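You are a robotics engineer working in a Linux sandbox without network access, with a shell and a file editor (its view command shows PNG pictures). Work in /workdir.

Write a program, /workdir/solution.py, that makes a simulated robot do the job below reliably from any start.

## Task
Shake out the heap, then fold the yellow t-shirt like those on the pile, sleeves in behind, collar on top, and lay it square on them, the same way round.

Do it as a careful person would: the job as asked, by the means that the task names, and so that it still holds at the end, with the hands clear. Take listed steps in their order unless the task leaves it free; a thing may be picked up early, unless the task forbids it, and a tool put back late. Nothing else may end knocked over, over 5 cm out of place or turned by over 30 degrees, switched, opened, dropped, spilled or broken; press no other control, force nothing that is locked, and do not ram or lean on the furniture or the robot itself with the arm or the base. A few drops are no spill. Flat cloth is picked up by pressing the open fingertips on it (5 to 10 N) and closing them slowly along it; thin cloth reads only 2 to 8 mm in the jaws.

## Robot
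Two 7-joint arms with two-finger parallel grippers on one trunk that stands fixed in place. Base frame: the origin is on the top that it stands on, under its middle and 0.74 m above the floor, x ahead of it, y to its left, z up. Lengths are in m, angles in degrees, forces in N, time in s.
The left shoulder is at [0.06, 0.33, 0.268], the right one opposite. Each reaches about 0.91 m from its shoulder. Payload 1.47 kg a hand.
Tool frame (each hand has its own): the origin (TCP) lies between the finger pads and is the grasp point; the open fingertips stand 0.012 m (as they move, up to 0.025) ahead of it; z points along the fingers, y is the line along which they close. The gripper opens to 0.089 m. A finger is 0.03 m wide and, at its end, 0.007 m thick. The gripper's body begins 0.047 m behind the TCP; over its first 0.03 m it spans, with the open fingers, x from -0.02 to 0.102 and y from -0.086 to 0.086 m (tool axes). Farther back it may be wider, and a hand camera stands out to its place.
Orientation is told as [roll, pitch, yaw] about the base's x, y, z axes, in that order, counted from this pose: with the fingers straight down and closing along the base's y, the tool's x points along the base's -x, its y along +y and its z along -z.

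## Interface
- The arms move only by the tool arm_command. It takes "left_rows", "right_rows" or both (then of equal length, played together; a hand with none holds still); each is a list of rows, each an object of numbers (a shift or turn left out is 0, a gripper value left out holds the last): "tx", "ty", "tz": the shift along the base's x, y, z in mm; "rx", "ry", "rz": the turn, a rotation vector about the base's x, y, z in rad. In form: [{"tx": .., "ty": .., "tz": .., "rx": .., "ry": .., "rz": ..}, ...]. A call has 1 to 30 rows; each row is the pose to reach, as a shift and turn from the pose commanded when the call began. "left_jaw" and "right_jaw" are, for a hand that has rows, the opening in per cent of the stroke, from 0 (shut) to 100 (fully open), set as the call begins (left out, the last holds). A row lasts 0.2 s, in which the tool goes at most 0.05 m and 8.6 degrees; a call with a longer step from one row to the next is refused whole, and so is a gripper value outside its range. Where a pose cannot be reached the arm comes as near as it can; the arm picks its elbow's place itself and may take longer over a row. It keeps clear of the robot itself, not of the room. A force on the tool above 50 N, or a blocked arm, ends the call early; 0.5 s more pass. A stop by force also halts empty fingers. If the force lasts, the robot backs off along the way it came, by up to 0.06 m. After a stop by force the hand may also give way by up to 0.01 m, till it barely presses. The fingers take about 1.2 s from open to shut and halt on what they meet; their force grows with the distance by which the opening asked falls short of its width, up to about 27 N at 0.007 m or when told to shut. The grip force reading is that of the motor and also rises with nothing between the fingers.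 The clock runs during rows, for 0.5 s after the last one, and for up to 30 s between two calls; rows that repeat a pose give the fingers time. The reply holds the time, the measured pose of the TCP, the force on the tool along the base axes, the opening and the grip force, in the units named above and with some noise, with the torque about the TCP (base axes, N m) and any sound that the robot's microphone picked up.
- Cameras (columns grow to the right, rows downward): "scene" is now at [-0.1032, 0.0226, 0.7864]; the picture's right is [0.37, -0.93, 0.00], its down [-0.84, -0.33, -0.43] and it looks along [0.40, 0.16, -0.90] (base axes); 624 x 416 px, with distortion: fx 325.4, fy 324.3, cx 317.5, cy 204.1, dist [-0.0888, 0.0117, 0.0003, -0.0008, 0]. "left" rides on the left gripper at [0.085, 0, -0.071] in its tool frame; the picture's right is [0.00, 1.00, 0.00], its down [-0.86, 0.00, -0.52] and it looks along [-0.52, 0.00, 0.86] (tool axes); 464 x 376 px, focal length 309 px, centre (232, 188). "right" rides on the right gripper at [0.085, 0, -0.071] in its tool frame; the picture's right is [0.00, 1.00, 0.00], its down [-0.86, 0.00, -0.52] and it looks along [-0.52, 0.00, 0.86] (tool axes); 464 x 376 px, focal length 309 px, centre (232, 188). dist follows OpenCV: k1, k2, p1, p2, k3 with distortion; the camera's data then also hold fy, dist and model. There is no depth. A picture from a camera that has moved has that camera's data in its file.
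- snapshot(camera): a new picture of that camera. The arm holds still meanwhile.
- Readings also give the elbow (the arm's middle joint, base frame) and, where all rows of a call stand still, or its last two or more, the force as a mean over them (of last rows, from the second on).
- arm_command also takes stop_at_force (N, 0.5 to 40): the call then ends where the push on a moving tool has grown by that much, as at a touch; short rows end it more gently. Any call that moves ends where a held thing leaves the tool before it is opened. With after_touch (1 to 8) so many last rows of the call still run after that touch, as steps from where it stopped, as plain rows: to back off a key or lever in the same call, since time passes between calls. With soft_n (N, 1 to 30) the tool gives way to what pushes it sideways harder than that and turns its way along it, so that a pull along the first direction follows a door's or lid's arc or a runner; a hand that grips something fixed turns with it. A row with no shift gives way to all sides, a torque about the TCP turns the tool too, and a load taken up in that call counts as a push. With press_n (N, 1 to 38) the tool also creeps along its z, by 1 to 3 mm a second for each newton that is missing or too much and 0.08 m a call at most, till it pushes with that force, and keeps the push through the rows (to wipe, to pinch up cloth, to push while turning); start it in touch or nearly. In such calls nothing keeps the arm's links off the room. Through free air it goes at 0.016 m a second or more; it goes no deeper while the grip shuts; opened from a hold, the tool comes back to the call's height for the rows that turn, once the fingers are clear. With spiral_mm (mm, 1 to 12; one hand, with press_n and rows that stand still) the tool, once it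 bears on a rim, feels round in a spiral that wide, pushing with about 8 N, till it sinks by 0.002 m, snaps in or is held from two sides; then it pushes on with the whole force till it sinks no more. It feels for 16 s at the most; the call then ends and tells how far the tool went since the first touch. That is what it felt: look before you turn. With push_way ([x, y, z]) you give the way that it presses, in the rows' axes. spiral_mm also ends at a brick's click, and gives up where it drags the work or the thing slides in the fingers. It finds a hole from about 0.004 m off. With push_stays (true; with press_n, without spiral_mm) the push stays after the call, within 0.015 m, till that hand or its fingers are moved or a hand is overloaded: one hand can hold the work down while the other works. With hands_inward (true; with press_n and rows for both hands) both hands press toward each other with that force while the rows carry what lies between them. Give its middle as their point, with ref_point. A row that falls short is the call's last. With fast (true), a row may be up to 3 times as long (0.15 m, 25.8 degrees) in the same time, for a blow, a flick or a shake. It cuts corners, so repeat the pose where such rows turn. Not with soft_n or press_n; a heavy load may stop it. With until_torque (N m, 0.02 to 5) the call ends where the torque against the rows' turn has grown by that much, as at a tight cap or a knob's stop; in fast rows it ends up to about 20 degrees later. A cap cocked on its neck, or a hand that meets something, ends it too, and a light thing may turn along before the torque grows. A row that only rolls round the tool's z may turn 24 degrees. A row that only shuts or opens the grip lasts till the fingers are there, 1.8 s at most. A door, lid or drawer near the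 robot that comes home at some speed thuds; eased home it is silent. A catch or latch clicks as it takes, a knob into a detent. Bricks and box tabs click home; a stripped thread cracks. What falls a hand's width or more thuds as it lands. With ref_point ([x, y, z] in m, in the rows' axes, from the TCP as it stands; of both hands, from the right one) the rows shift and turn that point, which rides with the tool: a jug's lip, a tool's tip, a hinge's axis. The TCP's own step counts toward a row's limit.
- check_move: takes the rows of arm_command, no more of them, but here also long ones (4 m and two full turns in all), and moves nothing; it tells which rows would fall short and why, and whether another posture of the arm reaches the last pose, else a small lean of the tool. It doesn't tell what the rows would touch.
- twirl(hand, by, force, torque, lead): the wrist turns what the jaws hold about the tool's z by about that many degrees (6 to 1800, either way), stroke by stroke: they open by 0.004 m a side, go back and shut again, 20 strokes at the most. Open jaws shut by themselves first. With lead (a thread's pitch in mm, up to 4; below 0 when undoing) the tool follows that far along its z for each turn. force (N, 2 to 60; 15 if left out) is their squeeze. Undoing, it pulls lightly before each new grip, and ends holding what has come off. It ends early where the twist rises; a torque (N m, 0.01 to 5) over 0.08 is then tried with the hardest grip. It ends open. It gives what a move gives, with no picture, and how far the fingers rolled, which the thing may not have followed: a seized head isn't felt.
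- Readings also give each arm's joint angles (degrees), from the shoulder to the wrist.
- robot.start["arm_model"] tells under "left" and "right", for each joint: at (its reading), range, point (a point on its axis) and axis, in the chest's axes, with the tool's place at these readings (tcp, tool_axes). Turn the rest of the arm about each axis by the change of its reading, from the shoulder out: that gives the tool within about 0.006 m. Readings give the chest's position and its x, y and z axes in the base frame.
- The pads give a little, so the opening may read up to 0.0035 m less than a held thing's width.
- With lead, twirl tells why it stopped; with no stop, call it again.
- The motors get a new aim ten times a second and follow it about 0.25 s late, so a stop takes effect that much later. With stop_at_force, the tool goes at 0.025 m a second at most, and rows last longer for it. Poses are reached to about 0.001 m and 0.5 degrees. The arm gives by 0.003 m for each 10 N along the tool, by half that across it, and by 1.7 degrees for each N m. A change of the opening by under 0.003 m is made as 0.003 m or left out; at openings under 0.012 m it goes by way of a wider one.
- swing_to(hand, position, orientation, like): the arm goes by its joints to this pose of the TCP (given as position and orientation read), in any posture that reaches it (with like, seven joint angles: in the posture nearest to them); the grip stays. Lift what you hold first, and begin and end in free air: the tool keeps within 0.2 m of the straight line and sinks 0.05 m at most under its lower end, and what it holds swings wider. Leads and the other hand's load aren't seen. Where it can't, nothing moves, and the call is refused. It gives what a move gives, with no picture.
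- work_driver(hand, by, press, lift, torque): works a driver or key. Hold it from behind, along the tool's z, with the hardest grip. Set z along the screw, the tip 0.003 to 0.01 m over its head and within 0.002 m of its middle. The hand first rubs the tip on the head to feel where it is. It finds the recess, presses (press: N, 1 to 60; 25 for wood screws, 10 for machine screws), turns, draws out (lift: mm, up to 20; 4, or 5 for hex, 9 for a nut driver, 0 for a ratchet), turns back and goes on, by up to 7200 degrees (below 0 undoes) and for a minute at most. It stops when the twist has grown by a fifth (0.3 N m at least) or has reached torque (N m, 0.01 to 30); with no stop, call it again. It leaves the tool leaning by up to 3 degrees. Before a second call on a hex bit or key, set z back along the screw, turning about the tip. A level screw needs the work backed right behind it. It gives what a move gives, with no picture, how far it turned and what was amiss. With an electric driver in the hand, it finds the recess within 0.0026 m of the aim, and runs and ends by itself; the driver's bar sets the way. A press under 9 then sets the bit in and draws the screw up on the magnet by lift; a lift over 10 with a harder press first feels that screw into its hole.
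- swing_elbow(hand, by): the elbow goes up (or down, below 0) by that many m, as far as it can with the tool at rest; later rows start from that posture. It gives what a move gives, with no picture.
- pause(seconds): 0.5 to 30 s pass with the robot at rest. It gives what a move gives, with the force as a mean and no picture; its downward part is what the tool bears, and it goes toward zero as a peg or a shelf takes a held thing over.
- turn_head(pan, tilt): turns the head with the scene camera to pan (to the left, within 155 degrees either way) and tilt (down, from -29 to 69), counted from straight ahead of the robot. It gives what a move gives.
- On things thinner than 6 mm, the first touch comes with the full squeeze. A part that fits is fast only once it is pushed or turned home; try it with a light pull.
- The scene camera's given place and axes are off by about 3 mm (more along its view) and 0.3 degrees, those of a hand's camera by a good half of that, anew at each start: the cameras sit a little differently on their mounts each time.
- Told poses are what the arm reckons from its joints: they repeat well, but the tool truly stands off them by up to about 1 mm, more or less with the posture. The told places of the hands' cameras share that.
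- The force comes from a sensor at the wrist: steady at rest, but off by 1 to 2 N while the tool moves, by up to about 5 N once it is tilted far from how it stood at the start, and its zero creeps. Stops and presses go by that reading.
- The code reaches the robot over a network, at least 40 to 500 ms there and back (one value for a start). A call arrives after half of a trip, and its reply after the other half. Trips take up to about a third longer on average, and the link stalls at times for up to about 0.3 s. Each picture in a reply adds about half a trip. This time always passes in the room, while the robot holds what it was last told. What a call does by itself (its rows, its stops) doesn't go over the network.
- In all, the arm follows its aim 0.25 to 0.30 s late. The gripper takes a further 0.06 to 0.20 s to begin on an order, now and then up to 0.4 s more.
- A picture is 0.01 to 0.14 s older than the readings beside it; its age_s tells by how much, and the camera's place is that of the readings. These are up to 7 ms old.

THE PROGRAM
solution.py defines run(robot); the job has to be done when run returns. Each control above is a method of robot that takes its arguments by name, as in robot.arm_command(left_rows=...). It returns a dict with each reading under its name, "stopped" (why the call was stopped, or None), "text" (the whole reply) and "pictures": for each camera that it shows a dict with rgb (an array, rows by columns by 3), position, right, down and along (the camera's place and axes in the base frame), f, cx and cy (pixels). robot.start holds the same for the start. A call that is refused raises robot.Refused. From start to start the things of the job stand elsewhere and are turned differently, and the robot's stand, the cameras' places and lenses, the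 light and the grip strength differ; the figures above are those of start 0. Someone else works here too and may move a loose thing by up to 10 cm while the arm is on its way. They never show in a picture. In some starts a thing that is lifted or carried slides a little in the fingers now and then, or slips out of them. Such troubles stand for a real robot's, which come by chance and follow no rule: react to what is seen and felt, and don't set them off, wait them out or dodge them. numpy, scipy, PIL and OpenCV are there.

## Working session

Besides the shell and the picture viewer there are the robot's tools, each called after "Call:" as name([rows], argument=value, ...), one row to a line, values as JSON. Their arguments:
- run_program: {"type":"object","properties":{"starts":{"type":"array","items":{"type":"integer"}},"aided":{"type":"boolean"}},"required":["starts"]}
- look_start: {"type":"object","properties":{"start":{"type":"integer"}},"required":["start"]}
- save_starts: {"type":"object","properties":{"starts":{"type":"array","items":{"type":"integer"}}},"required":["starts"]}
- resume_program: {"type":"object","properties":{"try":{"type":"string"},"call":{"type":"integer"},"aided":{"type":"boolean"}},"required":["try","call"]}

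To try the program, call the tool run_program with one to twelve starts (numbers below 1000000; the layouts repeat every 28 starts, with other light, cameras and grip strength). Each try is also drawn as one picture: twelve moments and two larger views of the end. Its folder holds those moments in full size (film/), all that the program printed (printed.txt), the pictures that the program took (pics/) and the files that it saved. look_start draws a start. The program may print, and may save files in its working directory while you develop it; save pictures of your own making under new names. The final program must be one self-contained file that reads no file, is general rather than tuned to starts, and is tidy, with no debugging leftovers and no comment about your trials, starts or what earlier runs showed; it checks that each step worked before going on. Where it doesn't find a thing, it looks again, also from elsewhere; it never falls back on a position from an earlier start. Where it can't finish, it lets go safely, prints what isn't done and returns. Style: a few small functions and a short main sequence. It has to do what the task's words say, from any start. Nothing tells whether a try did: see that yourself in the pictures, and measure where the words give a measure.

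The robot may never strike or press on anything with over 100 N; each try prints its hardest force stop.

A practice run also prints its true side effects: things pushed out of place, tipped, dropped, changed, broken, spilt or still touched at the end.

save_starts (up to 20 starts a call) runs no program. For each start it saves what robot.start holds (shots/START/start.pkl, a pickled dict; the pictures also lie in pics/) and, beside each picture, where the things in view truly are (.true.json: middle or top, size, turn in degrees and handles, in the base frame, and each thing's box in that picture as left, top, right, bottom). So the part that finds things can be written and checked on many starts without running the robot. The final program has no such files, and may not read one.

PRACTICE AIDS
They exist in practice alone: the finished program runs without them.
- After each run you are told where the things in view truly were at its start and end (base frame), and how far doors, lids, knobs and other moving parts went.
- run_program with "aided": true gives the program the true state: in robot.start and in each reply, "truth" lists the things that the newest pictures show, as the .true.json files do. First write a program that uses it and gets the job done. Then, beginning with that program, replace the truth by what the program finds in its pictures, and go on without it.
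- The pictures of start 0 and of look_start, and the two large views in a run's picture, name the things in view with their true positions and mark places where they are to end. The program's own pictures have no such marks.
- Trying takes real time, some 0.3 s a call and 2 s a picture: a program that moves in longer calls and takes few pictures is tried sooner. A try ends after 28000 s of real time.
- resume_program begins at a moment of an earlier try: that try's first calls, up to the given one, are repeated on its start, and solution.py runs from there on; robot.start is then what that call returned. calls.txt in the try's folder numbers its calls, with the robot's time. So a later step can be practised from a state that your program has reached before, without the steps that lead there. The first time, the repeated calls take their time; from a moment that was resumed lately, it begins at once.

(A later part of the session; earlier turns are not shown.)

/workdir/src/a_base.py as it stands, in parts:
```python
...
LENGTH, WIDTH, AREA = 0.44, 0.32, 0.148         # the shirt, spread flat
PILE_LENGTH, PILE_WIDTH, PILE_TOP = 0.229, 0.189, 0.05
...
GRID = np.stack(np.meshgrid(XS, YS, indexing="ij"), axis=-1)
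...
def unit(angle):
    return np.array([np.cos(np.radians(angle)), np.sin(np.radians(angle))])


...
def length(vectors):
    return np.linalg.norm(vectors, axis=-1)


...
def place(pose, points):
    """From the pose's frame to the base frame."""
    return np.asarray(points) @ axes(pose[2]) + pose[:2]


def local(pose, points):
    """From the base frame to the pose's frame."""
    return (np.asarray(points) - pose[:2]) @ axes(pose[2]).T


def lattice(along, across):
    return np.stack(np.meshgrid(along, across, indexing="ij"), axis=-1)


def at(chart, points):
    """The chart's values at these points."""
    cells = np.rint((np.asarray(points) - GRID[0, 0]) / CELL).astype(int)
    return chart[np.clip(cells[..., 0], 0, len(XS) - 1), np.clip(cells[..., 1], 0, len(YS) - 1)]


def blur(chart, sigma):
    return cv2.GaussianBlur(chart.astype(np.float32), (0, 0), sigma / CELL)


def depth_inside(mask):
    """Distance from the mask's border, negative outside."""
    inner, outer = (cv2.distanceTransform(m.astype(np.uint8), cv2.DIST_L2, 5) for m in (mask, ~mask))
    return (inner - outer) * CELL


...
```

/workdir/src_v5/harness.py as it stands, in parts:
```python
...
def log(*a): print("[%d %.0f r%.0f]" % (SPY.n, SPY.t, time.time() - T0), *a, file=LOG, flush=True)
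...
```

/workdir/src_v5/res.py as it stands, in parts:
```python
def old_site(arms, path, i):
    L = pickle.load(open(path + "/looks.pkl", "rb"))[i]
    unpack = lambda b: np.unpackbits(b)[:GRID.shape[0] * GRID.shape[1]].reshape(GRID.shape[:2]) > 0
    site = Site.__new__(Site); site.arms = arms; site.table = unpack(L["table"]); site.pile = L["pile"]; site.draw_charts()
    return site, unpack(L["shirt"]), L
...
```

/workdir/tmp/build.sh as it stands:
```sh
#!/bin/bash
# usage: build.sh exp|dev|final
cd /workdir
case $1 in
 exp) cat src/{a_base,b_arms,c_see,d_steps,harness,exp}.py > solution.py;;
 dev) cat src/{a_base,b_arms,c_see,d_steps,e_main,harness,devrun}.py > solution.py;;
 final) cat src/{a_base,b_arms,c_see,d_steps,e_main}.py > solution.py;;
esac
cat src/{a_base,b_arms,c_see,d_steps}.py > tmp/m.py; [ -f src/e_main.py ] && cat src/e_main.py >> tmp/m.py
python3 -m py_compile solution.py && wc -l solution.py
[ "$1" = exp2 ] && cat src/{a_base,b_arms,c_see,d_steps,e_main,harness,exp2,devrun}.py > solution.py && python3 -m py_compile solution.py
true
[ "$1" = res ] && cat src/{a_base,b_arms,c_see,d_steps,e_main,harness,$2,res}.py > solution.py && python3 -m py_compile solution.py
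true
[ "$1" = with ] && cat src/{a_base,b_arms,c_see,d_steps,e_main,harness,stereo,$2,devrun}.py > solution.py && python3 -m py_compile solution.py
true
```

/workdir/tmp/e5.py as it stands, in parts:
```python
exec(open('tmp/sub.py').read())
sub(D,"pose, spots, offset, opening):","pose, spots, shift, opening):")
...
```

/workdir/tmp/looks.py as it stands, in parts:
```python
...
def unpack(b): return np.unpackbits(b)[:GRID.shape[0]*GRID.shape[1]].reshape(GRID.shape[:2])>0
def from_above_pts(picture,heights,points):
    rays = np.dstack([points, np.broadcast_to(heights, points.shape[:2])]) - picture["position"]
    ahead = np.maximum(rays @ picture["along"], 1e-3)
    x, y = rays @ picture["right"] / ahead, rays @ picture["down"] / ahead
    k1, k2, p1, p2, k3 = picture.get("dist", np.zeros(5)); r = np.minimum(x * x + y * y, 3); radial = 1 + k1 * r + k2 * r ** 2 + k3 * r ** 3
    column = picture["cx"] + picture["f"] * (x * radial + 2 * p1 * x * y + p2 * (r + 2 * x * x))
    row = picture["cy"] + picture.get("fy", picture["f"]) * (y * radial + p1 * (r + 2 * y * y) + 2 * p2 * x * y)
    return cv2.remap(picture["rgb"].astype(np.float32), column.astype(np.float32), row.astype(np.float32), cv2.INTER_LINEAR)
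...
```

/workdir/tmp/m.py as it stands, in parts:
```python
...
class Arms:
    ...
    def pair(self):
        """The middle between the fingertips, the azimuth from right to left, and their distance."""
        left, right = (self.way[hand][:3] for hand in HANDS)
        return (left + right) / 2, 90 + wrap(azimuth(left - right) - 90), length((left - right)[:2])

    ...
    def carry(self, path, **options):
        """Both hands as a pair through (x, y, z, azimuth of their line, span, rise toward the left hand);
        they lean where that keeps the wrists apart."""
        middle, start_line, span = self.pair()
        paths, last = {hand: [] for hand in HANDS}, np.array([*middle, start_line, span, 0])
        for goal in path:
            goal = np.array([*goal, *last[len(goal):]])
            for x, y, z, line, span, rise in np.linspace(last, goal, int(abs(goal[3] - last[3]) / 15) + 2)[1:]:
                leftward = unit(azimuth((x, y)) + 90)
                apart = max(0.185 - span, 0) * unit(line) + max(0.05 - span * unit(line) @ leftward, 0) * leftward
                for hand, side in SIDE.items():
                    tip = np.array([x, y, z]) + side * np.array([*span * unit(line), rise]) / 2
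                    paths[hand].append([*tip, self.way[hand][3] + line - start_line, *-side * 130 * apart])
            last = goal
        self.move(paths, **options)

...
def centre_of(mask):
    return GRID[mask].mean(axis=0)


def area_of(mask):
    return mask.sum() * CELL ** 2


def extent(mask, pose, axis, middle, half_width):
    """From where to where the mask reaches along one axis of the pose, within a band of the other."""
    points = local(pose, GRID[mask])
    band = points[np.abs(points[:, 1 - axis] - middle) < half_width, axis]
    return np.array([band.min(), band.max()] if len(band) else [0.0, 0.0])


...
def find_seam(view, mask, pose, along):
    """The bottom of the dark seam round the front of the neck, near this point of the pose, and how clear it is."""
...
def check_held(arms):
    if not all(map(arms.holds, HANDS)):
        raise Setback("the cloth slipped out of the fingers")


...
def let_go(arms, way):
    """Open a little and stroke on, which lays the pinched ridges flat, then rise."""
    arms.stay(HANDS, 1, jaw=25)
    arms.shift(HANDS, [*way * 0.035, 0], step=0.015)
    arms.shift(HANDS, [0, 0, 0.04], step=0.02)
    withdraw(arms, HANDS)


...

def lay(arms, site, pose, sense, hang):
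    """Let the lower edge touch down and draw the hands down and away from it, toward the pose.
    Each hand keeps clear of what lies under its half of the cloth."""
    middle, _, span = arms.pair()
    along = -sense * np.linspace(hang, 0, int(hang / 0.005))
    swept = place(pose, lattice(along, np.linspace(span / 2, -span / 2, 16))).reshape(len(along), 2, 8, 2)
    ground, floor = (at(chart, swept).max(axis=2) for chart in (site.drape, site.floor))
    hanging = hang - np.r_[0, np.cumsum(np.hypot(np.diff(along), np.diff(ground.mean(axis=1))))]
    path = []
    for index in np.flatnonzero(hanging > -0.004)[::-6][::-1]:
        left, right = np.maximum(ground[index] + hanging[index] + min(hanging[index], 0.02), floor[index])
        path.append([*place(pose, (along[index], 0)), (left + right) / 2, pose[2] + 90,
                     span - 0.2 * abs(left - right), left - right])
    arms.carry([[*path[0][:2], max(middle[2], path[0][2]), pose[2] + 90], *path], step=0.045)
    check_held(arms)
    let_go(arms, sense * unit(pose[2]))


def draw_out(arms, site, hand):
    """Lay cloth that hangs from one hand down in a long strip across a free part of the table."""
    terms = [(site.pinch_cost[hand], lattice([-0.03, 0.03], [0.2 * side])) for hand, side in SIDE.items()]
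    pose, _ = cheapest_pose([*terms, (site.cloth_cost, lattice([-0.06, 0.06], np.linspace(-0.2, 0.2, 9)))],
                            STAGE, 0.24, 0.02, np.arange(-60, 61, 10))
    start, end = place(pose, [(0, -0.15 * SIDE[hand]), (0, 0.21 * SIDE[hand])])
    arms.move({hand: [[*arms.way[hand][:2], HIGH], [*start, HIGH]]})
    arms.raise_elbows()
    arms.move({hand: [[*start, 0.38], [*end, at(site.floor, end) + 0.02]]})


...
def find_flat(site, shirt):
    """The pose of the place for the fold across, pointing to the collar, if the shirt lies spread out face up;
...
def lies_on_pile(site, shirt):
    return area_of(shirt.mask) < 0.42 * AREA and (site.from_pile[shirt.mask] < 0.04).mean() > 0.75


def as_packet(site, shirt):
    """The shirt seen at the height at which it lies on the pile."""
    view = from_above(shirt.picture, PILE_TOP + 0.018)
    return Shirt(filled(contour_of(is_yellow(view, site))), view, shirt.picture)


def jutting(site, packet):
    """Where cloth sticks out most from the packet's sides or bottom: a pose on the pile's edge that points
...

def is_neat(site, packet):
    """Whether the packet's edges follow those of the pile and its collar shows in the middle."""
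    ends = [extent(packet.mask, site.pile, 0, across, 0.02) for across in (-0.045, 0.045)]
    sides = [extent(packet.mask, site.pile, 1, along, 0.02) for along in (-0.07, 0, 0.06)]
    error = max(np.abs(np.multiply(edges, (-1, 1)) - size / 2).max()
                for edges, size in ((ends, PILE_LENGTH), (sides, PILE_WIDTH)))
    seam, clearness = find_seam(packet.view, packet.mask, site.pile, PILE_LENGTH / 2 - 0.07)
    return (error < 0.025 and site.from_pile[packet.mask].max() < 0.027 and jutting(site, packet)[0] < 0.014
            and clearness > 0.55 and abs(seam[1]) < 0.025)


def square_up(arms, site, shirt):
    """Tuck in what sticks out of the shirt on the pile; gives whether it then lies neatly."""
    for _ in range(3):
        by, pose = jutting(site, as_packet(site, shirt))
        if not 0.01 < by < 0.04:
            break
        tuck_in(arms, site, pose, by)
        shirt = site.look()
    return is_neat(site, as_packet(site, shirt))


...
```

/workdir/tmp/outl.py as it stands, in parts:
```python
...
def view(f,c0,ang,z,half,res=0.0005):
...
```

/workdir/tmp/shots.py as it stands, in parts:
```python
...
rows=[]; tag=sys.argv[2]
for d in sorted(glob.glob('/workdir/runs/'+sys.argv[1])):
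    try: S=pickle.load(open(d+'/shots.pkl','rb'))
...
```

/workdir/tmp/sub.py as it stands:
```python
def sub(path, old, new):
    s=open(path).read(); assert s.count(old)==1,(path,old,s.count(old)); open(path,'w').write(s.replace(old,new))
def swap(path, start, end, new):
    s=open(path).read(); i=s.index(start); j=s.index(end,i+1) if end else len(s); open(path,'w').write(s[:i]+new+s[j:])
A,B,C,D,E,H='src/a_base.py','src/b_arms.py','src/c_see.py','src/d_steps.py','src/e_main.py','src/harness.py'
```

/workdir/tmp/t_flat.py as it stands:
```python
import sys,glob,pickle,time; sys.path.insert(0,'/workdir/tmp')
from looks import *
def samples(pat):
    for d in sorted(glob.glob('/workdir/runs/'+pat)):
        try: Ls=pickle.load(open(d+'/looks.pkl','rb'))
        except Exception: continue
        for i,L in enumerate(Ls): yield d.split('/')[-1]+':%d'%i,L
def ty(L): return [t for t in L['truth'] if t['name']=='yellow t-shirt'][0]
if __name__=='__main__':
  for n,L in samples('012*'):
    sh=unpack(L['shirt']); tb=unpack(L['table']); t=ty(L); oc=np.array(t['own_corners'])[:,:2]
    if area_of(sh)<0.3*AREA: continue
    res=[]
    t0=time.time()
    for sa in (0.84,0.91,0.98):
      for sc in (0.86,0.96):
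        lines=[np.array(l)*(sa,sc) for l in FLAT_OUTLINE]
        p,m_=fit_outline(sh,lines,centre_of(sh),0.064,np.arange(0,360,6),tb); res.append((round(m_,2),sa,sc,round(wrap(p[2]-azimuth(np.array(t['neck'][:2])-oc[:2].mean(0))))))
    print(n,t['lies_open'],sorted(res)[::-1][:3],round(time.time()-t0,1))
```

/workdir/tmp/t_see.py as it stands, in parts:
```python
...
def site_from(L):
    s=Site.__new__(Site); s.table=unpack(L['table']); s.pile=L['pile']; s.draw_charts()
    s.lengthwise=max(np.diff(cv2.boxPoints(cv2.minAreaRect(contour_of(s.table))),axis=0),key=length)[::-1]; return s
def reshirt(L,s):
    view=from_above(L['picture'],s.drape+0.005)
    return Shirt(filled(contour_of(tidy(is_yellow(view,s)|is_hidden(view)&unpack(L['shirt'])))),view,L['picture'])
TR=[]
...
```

View /workdir/tmp/a.png

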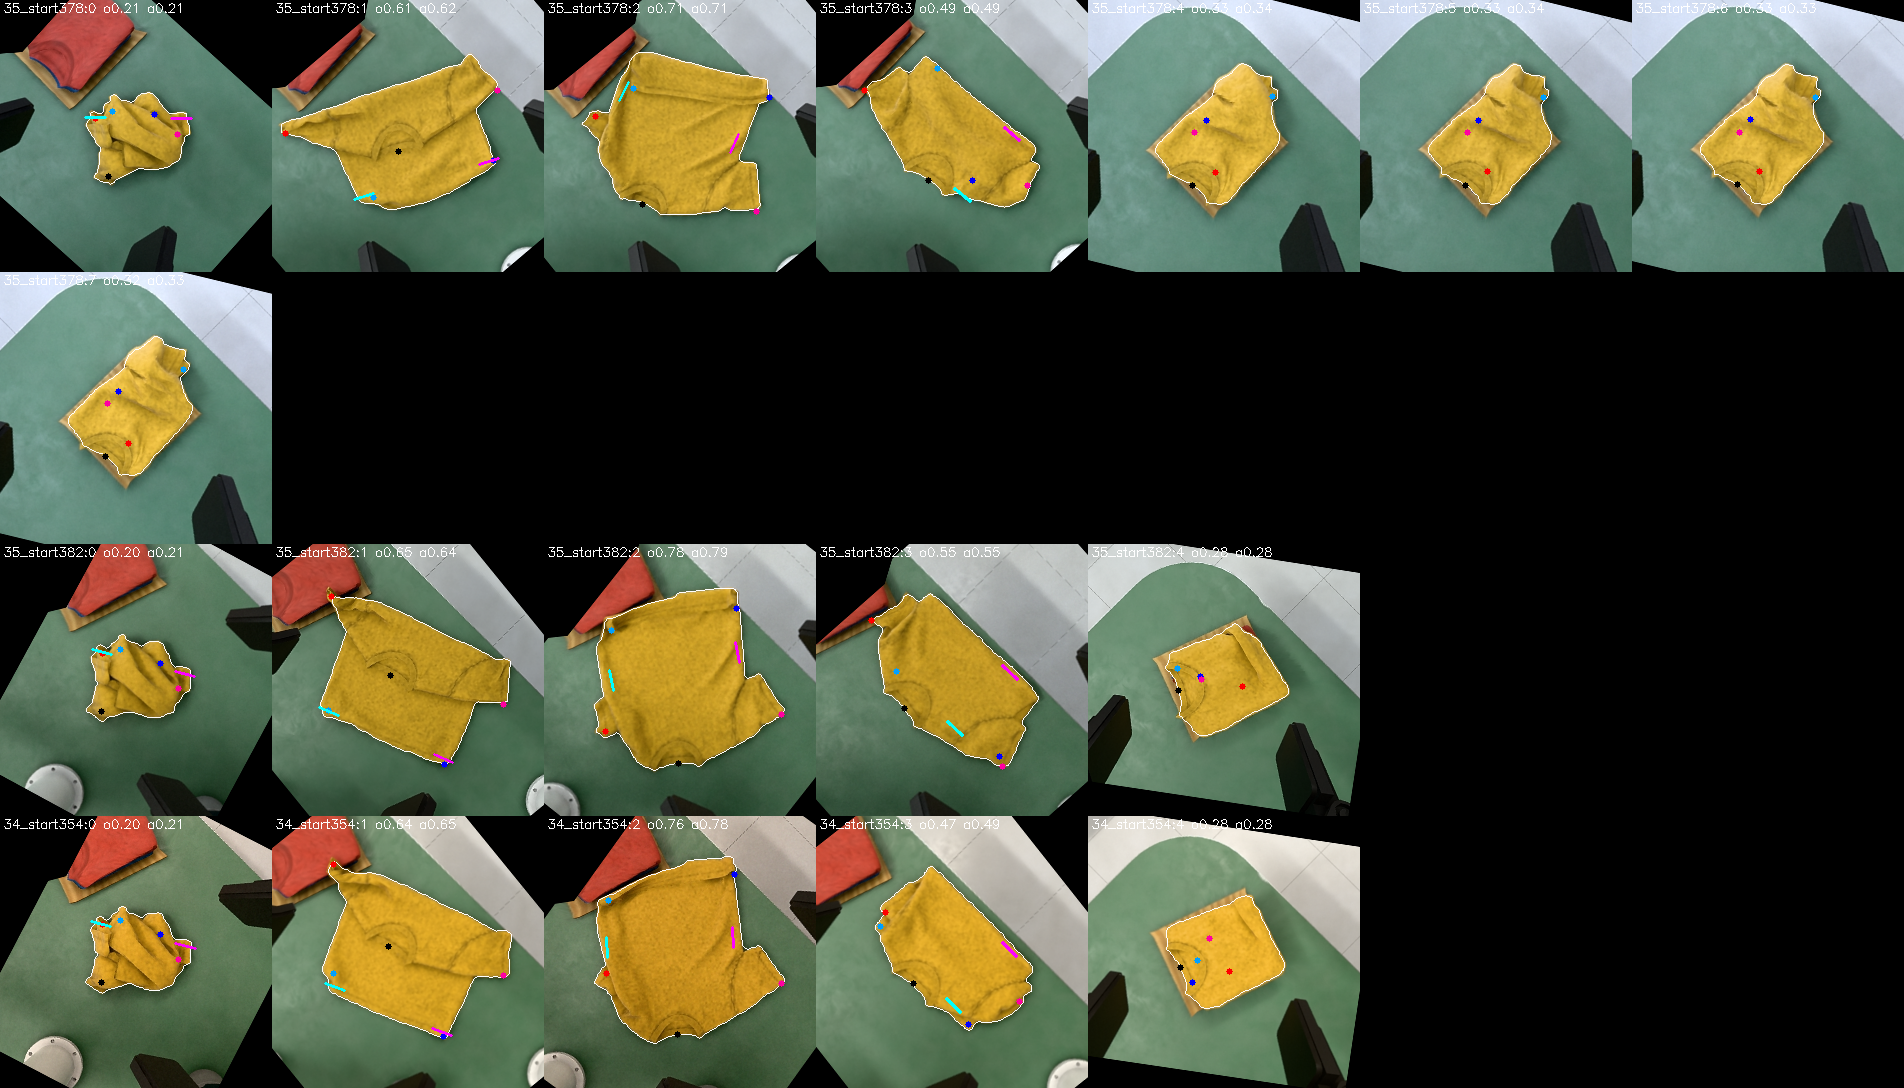

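```bash
cd /workdir && cat > tmp/t_flatq.py <<'EOF'
import sys; sys.path.insert(0,'/workdir/tmp')
from t_see import *
R=[]
for pat in sys.argv[1:]:
  for d in sorted(glob.glob('/workdir/runs/'+pat)):
    try: Ls=pickle.load(open(d+'/looks.pkl','rb'))
    except Exception: continue
    k=[i for i,L in enumerate(Ls) if area_of(unpack(L['shirt']))<0.42*AREA and i>2 and (length(centre_of(unpack(L['shirt']))-L['pile'][:2])<0.06)]
    if not k: continue
    k=k[0]
    for i in (k-2,k-3):
        L=Ls[i]; s=site_from(L); sh=reshirt(L,s); TR.clear(); f,_=find_flat(s,sh)
        if f is not None: break
    else: print(d,'no flat'); continue
    match=max(TR[0::2])
    def crop(L,pose,h,px,N,M,off=0):
        pts=place(pose,np.stack(np.meshgrid(off-(np.arange(N)-N/2)*px,-(np.arange(M)-M/2)*px,indexing='ij'),-1))
        v=from_above_pts(L['picture'],h,pts); v=v*200/np.percentile(v[N//3:2*N//3,M//3:2*M//3,0],60)
        return np.ascontiguousarray(v.clip(0,255).astype(np.uint8)[...,::-1])
    e=extent(sh.mask,f,1,-0.03,0.015); a=area_of(sh.mask)/AREA
    im=np.hstack([crop(L,f,0.005,0.004,130,120),crop(Ls[k],Ls[k]['pile'],0.07,0.0022,130,110)])
    cv2.putText(im,'%s a%.2f m%.2f %.0f %.0f'%(d[-3:],a,match,-e[0]*1000,e[1]*1000),(2,10),0,0.42,(255,255,255),1)
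    R.append((match,im))
R.sort(key=lambda r:r[0]); ims=[r[1] for r in R]; W=8; ims+=[ims[0]*0]*(-len(ims)%W)
cv2.imwrite('/workdir/tmp/a.png',np.vstack([np.hstack(ims[i:i+W]) for i in range(0,len(ims),W)]))
EOF
time python3 tmp/t_flatq.py '026*' '030*' '032*' '033*' '034*' '035*'
```

```text
real	1m13.801s
user	1m13.566s
sys	0m0.281s
```

View /workdir/tmp/a.png

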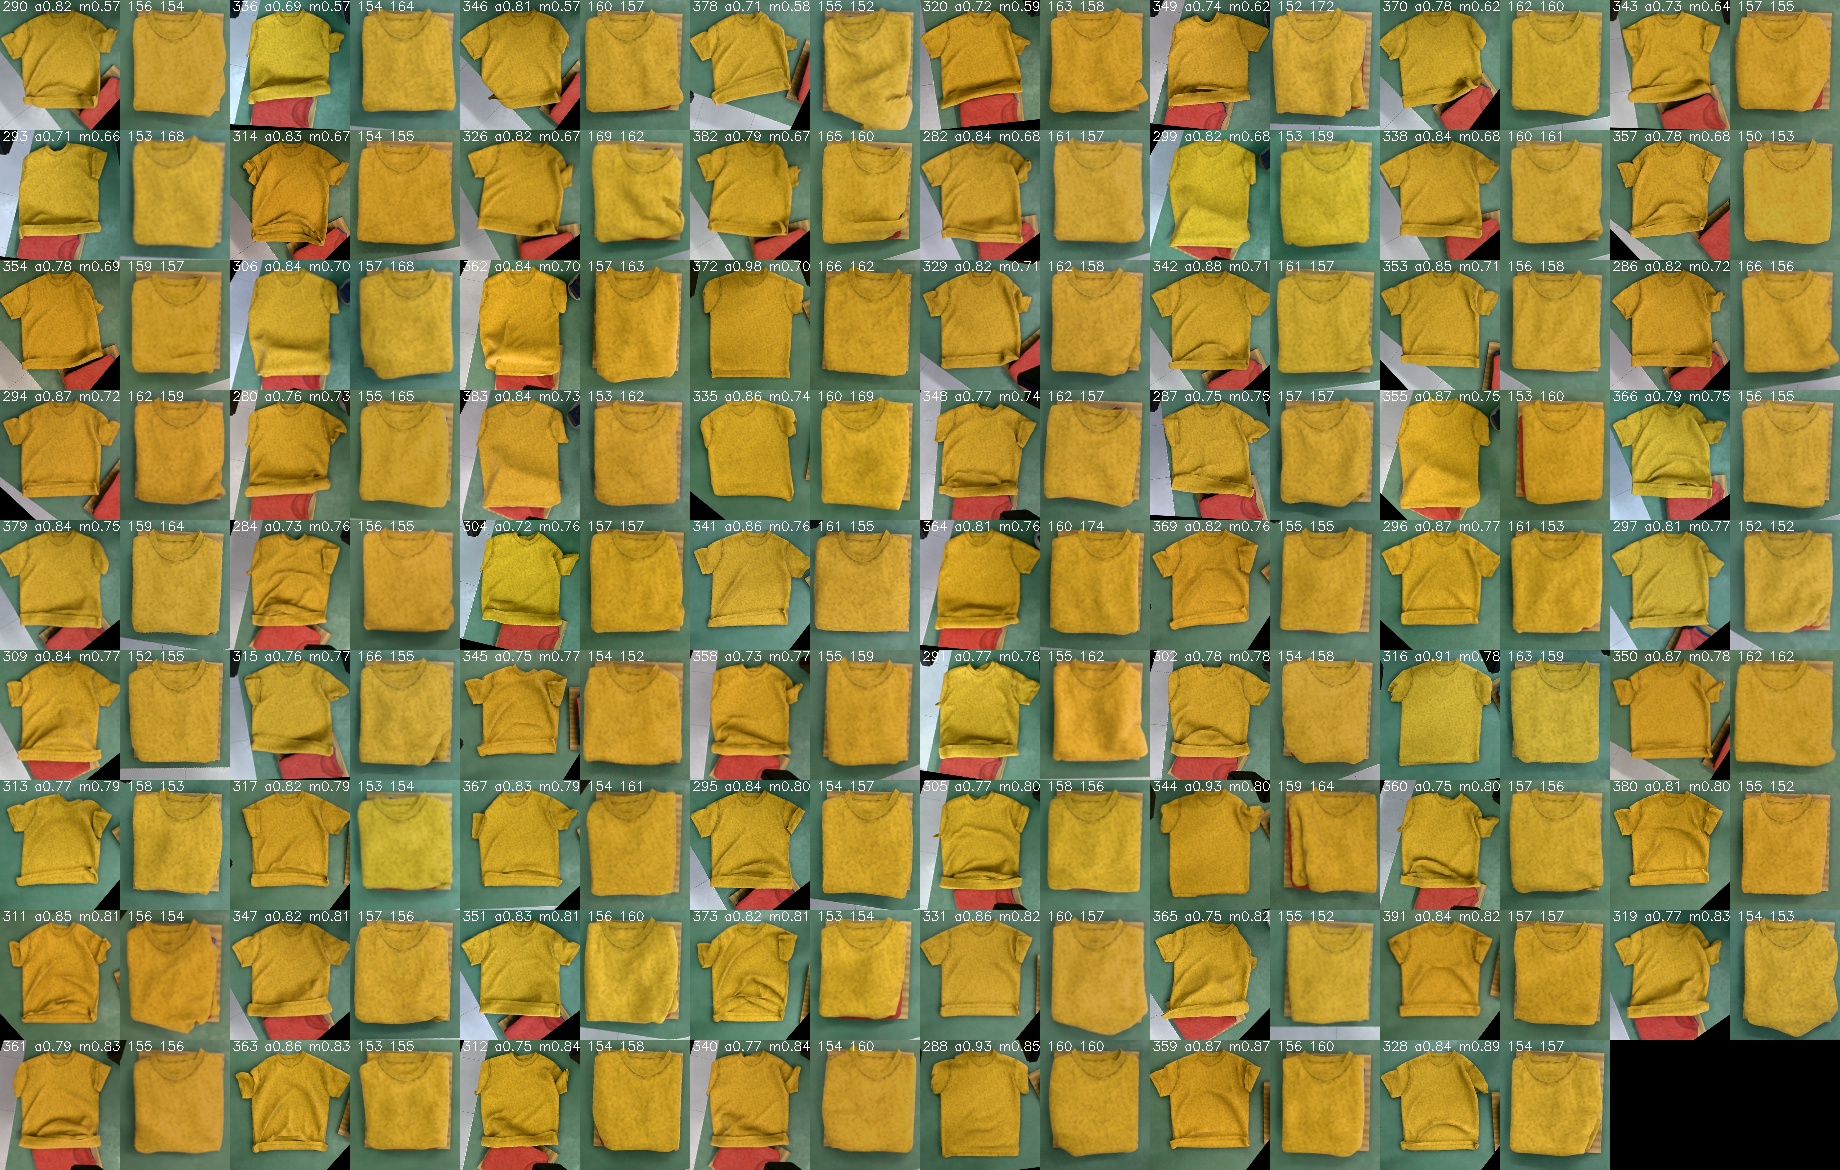

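```bash
cd /workdir && python3 - <<'EOF'
import glob,re
for s in (378,320,326,382,354,286,329,290,346,370,349,343,338,282,359,328,363,391,331,347,351,340,350):
    d=sorted(glob.glob(f'runs/0[23]?_start{s}'))[0]; L=open(d+'/log.txt').read().splitlines()
    pl=[l for l in L if 'plan_lay' in l][1]; pt=[l for l in L if 'after pull_taut' in l][1]; lg=[l for l in L if 'before let_go' in l][1]; pn=[l for l in L if 'after pinch' in l][1]
    w=lambda l:[[float(x) for x in m.split(',')] for m in re.findall(r'[lr] \[([^\]]*)\]',l)]
    a=w(pt); b=w(lg); c=w(pn)
    print(s,s%28,pl.split('->')[1],'span %.3f'%((a[0][0]-a[1][0])**2+(a[0][1]-a[1][1])**2)**.5,'gaps',re.findall(r'gap=([\d.]+)',pt),'endz',b[0][2],b[1][2],'lean',[round((x[4]**2+x[5]**2)**.5) for x in b], 'turn',[round(x[3]) for x in b])
EOF
```

```text
378 14  [[0.5, -0.1, -15.0], 1] span 0.290 gaps ['0.0032', '0.0036'] endz 0.053 0.01 lean [0, 0] turn [-15, -15]
320 12  [[0.49, 0.07, 45.0], 1] span 0.304 gaps ['0.0021', '0.0029'] endz 0.07 0.07 lean [0, 0] turn [45, 45]
326 18  [[0.5, 0.07, 10.0], 1] span 0.285 gaps ['0.0030', '0.0034'] endz 0.07 0.03 lean [0, 0] turn [10, 10]
382 18  [[0.5, 0.07, 10.0], 1] span 0.281 gaps ['0.0024', '0.0036'] endz 0.07 0.034 lean [0, 0] turn [10, 10]
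354 18  [[0.5, 0.08, 10.0], 1] span 0.254 gaps ['0.0032', '0.0029'] endz 0.07 0.048 lean [0, 0] turn [10, 10]
286 6  [[0.5, 0.07, 10.0], 1] span 0.285 gaps ['0.0029', '0.0035'] endz 0.07 0.05 lean [0, 0] turn [10, 10]
329 21  [[0.5, -0.07, -10.0], 1] span 0.280 gaps ['0.0029', '0.0024'] endz 0.07 0.01 lean [0, 0] turn [-10, -10]
290 10  [[0.48, 0.06, 10.0], 1] span 0.287 gaps ['0.0024', '0.0032'] endz 0.07 0.01 lean [0, 0] turn [10, 10]
346 10  [[0.48, 0.03, 5.0], 1] span 0.287 gaps ['0.0035', '0.0035'] endz 0.07 0.01 lean [0, 0] turn [5, 5]
370 6  [[0.5, 0.07, 10.0], 1] span 0.290 gaps ['0.0035', '0.0035'] endz 0.07 0.047 lean [0, 0] turn [10, 10]
349 13  [[0.39, 0.15, 60.0], 1] span 0.286 gaps ['0.0033', '0.0026'] endz 0.07 0.07 lean [0, 0] turn [60, 60]
343 7  [[0.5, -0.01, 35.0], 1] span 0.298 gaps ['0.0032', '0.0028'] endz 0.07 0.07 lean [0, 0] turn [35, 35]
338 2  [[0.49, 0.1, 15.0], 1] span 0.289 gaps ['0.0040', '0.0035'] endz 0.07 0.07 lean [0, 0] turn [15, 15]
282 2  [[0.49, 0.13, 20.0], 1] span 0.292 gaps ['0.0033', '0.0033'] endz 0.07 0.07 lean [0, 0] turn [20, 20]
359 23  [[0.52, -0.06, -10.0], 1] span 0.285 gaps ['0.0032', '0.0032'] endz 0.01 0.01 lean [0, 0] turn [-10, -10]
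328 20  [[0.52, -0.07, -10.0], 1] span 0.286 gaps ['0.0031', '0.0027'] endz 0.01 0.01 lean [0, 0] turn [-10, -10]
363 27  [[0.52, -0.07, -10.0], 1] span 0.272 gaps ['0.0025', '0.0040'] endz 0.01 0.01 lean [0, 0] turn [-10, -10]
391 27  [[0.52, -0.09, -15.0], 1] span 0.302 gaps ['0.0032', '0.0024'] endz 0.01 0.01 lean [0, 0] turn [-15, -15]
331 23  [[0.52, -0.06, -10.0], 1] span 0.285 gaps ['0.0027', '0.0035'] endz 0.01 0.01 lean [0, 0] turn [-10, -10]
347 11  [[0.48, 0.13, 20.0], 1] span 0.307 gaps ['0.0024', '0.0027'] endz 0.07 0.07 lean [0, 0] turn [20, 20]
351 15  [[0.5, 0.1, 15.0], 1] span 0.284 gaps ['0.0036', '0.0036'] endz 0.07 0.064 lean [0, 0] turn [15, 15]
340 4  [[0.44, 0.12, 55.0], 1] span 0.298 gaps ['0.0035', '0.0025'] endz 0.07 0.07 lean [0, 0] turn [55, 55]
350 14  [[0.51, -0.1, -15.0], 1] span 0.295 gaps ['0.0024', '0.0024'] endz 0.07 0.01 lean [0, 0] turn [-15, -15]
```

View /workdir/runs/035_start382/film.png

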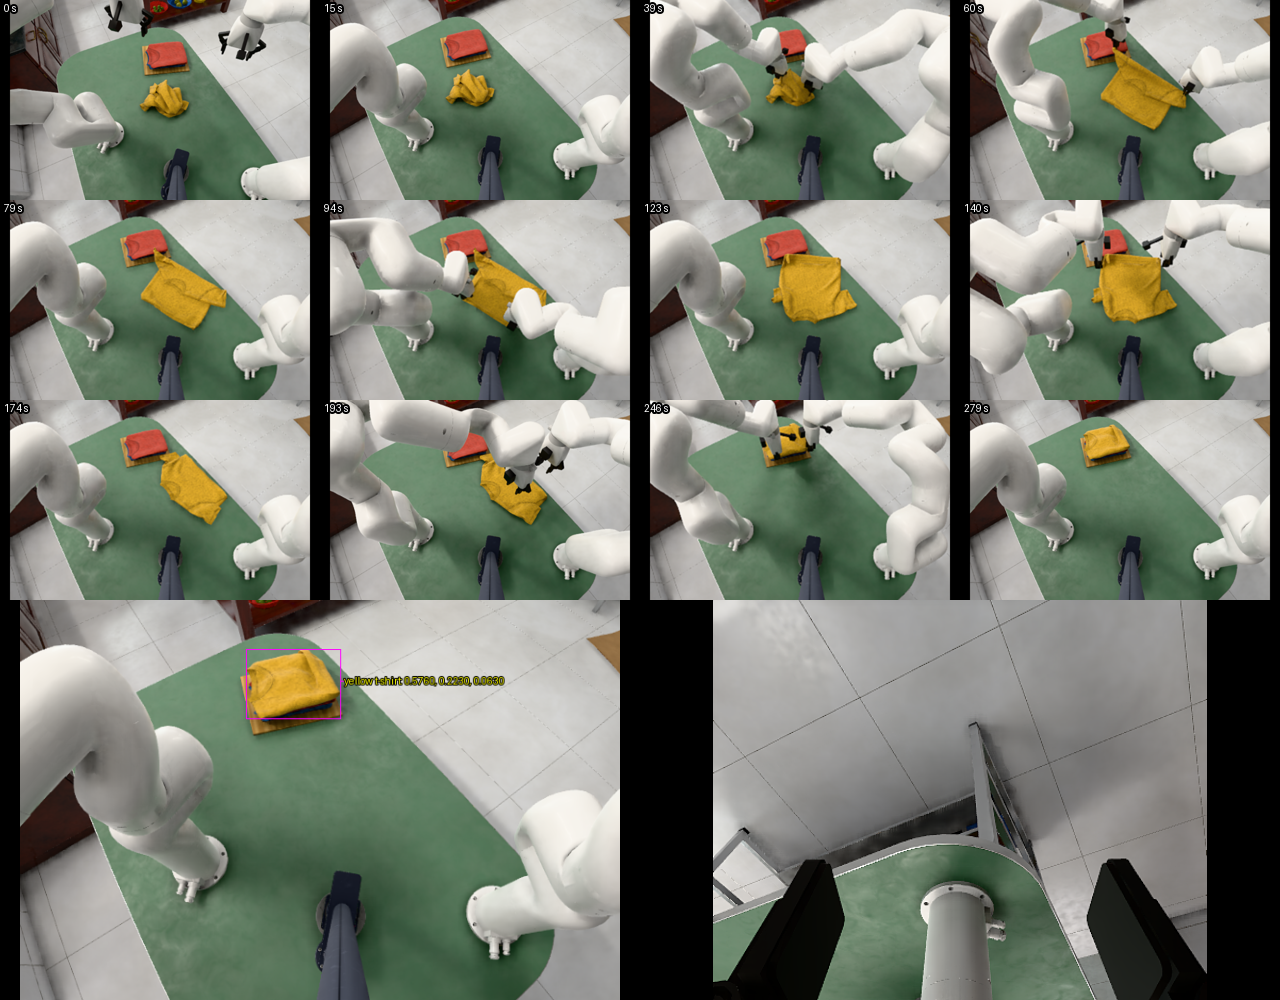

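```bash
cd /workdir && python3 - <<'EOF'
import glob,re,collections
c=collections.Counter()
for d in sorted(glob.glob('runs/03[0-5]_start*')):
    L=open(d+'/log.txt').read().splitlines(); lg=[l for l in L if 'before let_go' in l]
    if len(lg)<4: continue
    w=lambda l:[[float(x) for x in m.split(',')] for m in re.findall(r'[lr] \[([^\]]*)\]',l)]
    b=w(lg[2]); c[(b[0][2],b[1][2])]+=1
print(c)
EOF
cat > tmp/e6.py <<'EOF'
exec(open('tmp/sub.py').read())
swap(D,'def lay(arms','def draw_out(','''def lay(arms, site, pose, sense, hang):
    """Let the lower edge touch down and draw the hands down and away from it, toward the pose.
    They stay level with each other, so that the cloth is not pulled askew."""
    middle, _, span = arms.pair()
    along = -sense * np.linspace(hang, 0, int(hang / 0.005))
    swept = place(pose, lattice(along, np.linspace(span / 2, -span / 2, 16)))
    ground, floor = at(site.drape, swept).mean(axis=1), at(site.floor, swept).max(axis=1)
    hanging = hang - np.r_[0, np.cumsum(np.hypot(np.diff(along), np.diff(ground)))]
    heights = np.maximum(ground + hanging + np.minimum(hanging, 0.02), floor)
    path = [[*place(pose, (along[index], 0)), heights[index]] for index in np.flatnonzero(hanging > -0.004)[::-6][::-1]]
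    arms.carry([[*path[0][:2], max(middle[2], path[0][2]), pose[2] + 90], *path], step=0.045)
    check_held(arms)
    let_go(arms, sense * unit(pose[2]))


''')
sub(B,'''(x, y, z, azimuth of their line, span, rise toward the left hand);
        they lean where that keeps the wrists apart."""''','''(x, y, z, azimuth of their line, span), leaning to keep the wrists apart."""''')
sub(B,'start_line, span, 0])','start_line, span])')
sub(B,'for x, y, z, line, span, rise in','for x, y, z, line, span in')
sub(B,'''                    tip = np.array([x, y, z]) + side * np.array([*span * unit(line), rise]) / 2
                    paths[hand].append([*tip, self.way''','''                    spot = (x, y) + side * span / 2 * unit(line)
                    paths[hand].append([*spot, z, self.way''')
swap(D,'def is_neat(','def square_up(','''def roughness(packet, where):
    """The depth of the strongest shading there that is finer than the packet's rounding."""
    brightness, cloth = np.log(packet.view[..., :2].sum(axis=-1) + 10), depth_inside(packet.mask)
    smooth = blur(brightness * (cloth > 0.004), 0.006) / (blur(cloth > 0.004, 0.006) + 1e-6)
    return np.percentile(np.abs(blur(brightness, 0.0015) - smooth)[where & (cloth > 0.007)], 99.3)


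def flaws(site, packet):
    """The packet's measures, each as a share of what a neat fold allows."""
    points = local(site.pile, GRID[packet.mask])
    ends = np.array([extent(packet.mask, site.pile, 0, across, 0.02) for across in (-0.045, 0.045)])
    sides = np.array([extent(packet.mask, site.pile, 1, along, 0.02) for along in (-0.07, 0, 0.06)])
    off = np.r_[ends * (-1, 1) - PILE_LENGTH / 2, sides * (-1, 1) - PILE_WIDTH / 2]
    corners = [(ends[:, 0].mean(), side) for side in sides.mean(axis=0)]
    seam, clearness = find_seam(packet.view, packet.mask, site.pile, PILE_LENGTH / 2 - 0.07)
    return {"edges": max(np.abs(off).max(), site.from_pile[packet.mask].max()) / 0.025,
            "size": np.abs(off.sum(axis=1)).max() / 0.025,
            "cloth sticking out": jutting(site, packet)[0] / 0.015,
            "corners": max(length(points - corner).min() for corner in corners) / 0.035,
            "collar": max(abs(seam[1] - sides[2].mean()) / 0.025, 0.5 / max(clearness, 0.1)),
            "wrinkles": roughness(packet, local(site.pile, GRID)[..., 0] < 0.03) / 0.1}


def is_neat(site, packet):
    return max(flaws(site, packet).values()) < 1


''')
EOF
python3 tmp/e6.py; bash tmp/build.sh dev
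cat > tmp/t_flaw.py <<'EOF'
import sys; sys.path.insert(0,'/workdir/tmp')
from t_see import *
R=[]
for pat in sys.argv[1:]:
  for d in sorted(glob.glob('/workdir/runs/'+pat)):
    try: Ls=pickle.load(open(d+'/looks.pkl','rb'))
    except Exception: continue
    got=[]
    for i,L in enumerate(Ls):
        if i<3: continue
        s=site_from(L); sh=reshirt(L,s)
        if lies_on_pile(s,sh): got.append((i,L,s,sh))
    for i,L,s,sh in got[:1]+got[1:][-1:]:
            p=as_packet(s,sh); f=flaws(s,p); px=0.0017; N=160; a=(np.arange(N)-N/2)*px
            v=from_above_pts(L['picture'],0.068,place(s.pile,np.stack(np.meshgrid(-a,-a,indexing='ij'),-1))); v=v*200/np.percentile(v[60:110,60:110,0],60)
            im=np.ascontiguousarray(v.clip(0,255).astype(np.uint8)[...,::-1])
            P=lambda q:np.rint((N/2-np.asarray(q)/px)[...,::-1]).astype(np.int32)
            cv2.polylines(im,[P(np.array([(1,1),(1,-1),(-1,-1),(-1,1)])*(PILE_LENGTH/2,PILE_WIDTH/2))],True,(255,255,255),1)
            k=max(f,key=f.get)
            cv2.putText(im,'%s:%d %s %.2f'%(d[-3:],i,k[:5],f[k]),(2,10),0,0.42,(255,255,255),1); cv2.putText(im,' '.join('%.0f'%(v*100) for v in f.values()),(2,N-3),0,0.4,(255,255,255),1); R.append((f[k],im))
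R.sort(key=lambda r:r[0]); ims=[r[1] for r in R]; W=11; ims+=[ims[0]*0]*(-len(ims)%W)
cv2.imwrite('/workdir/tmp/a.png',np.vstack([np.hstack(ims[i:i+W]) for i in range(0,len(ims),W)]))
EOF
time python3 tmp/t_flaw.py '030*' '033*' '034*' '035*' '026*'
```

```text
Counter({(0.01, 0.01): 50, (0.011, 0.01): 2, (0.045, 0.01): 1, (0.035, 0.01): 1, (0.025, 0.01): 1, (0.044, 0.01): 1, (0.021, 0.01): 1, (0.034, 0.01): 1, (0.019, 0.01): 1, (0.056, 0.01): 1})
1120 solution.py
real	0m23.806s
user	0m24.167s
sys	0m0.388s
```

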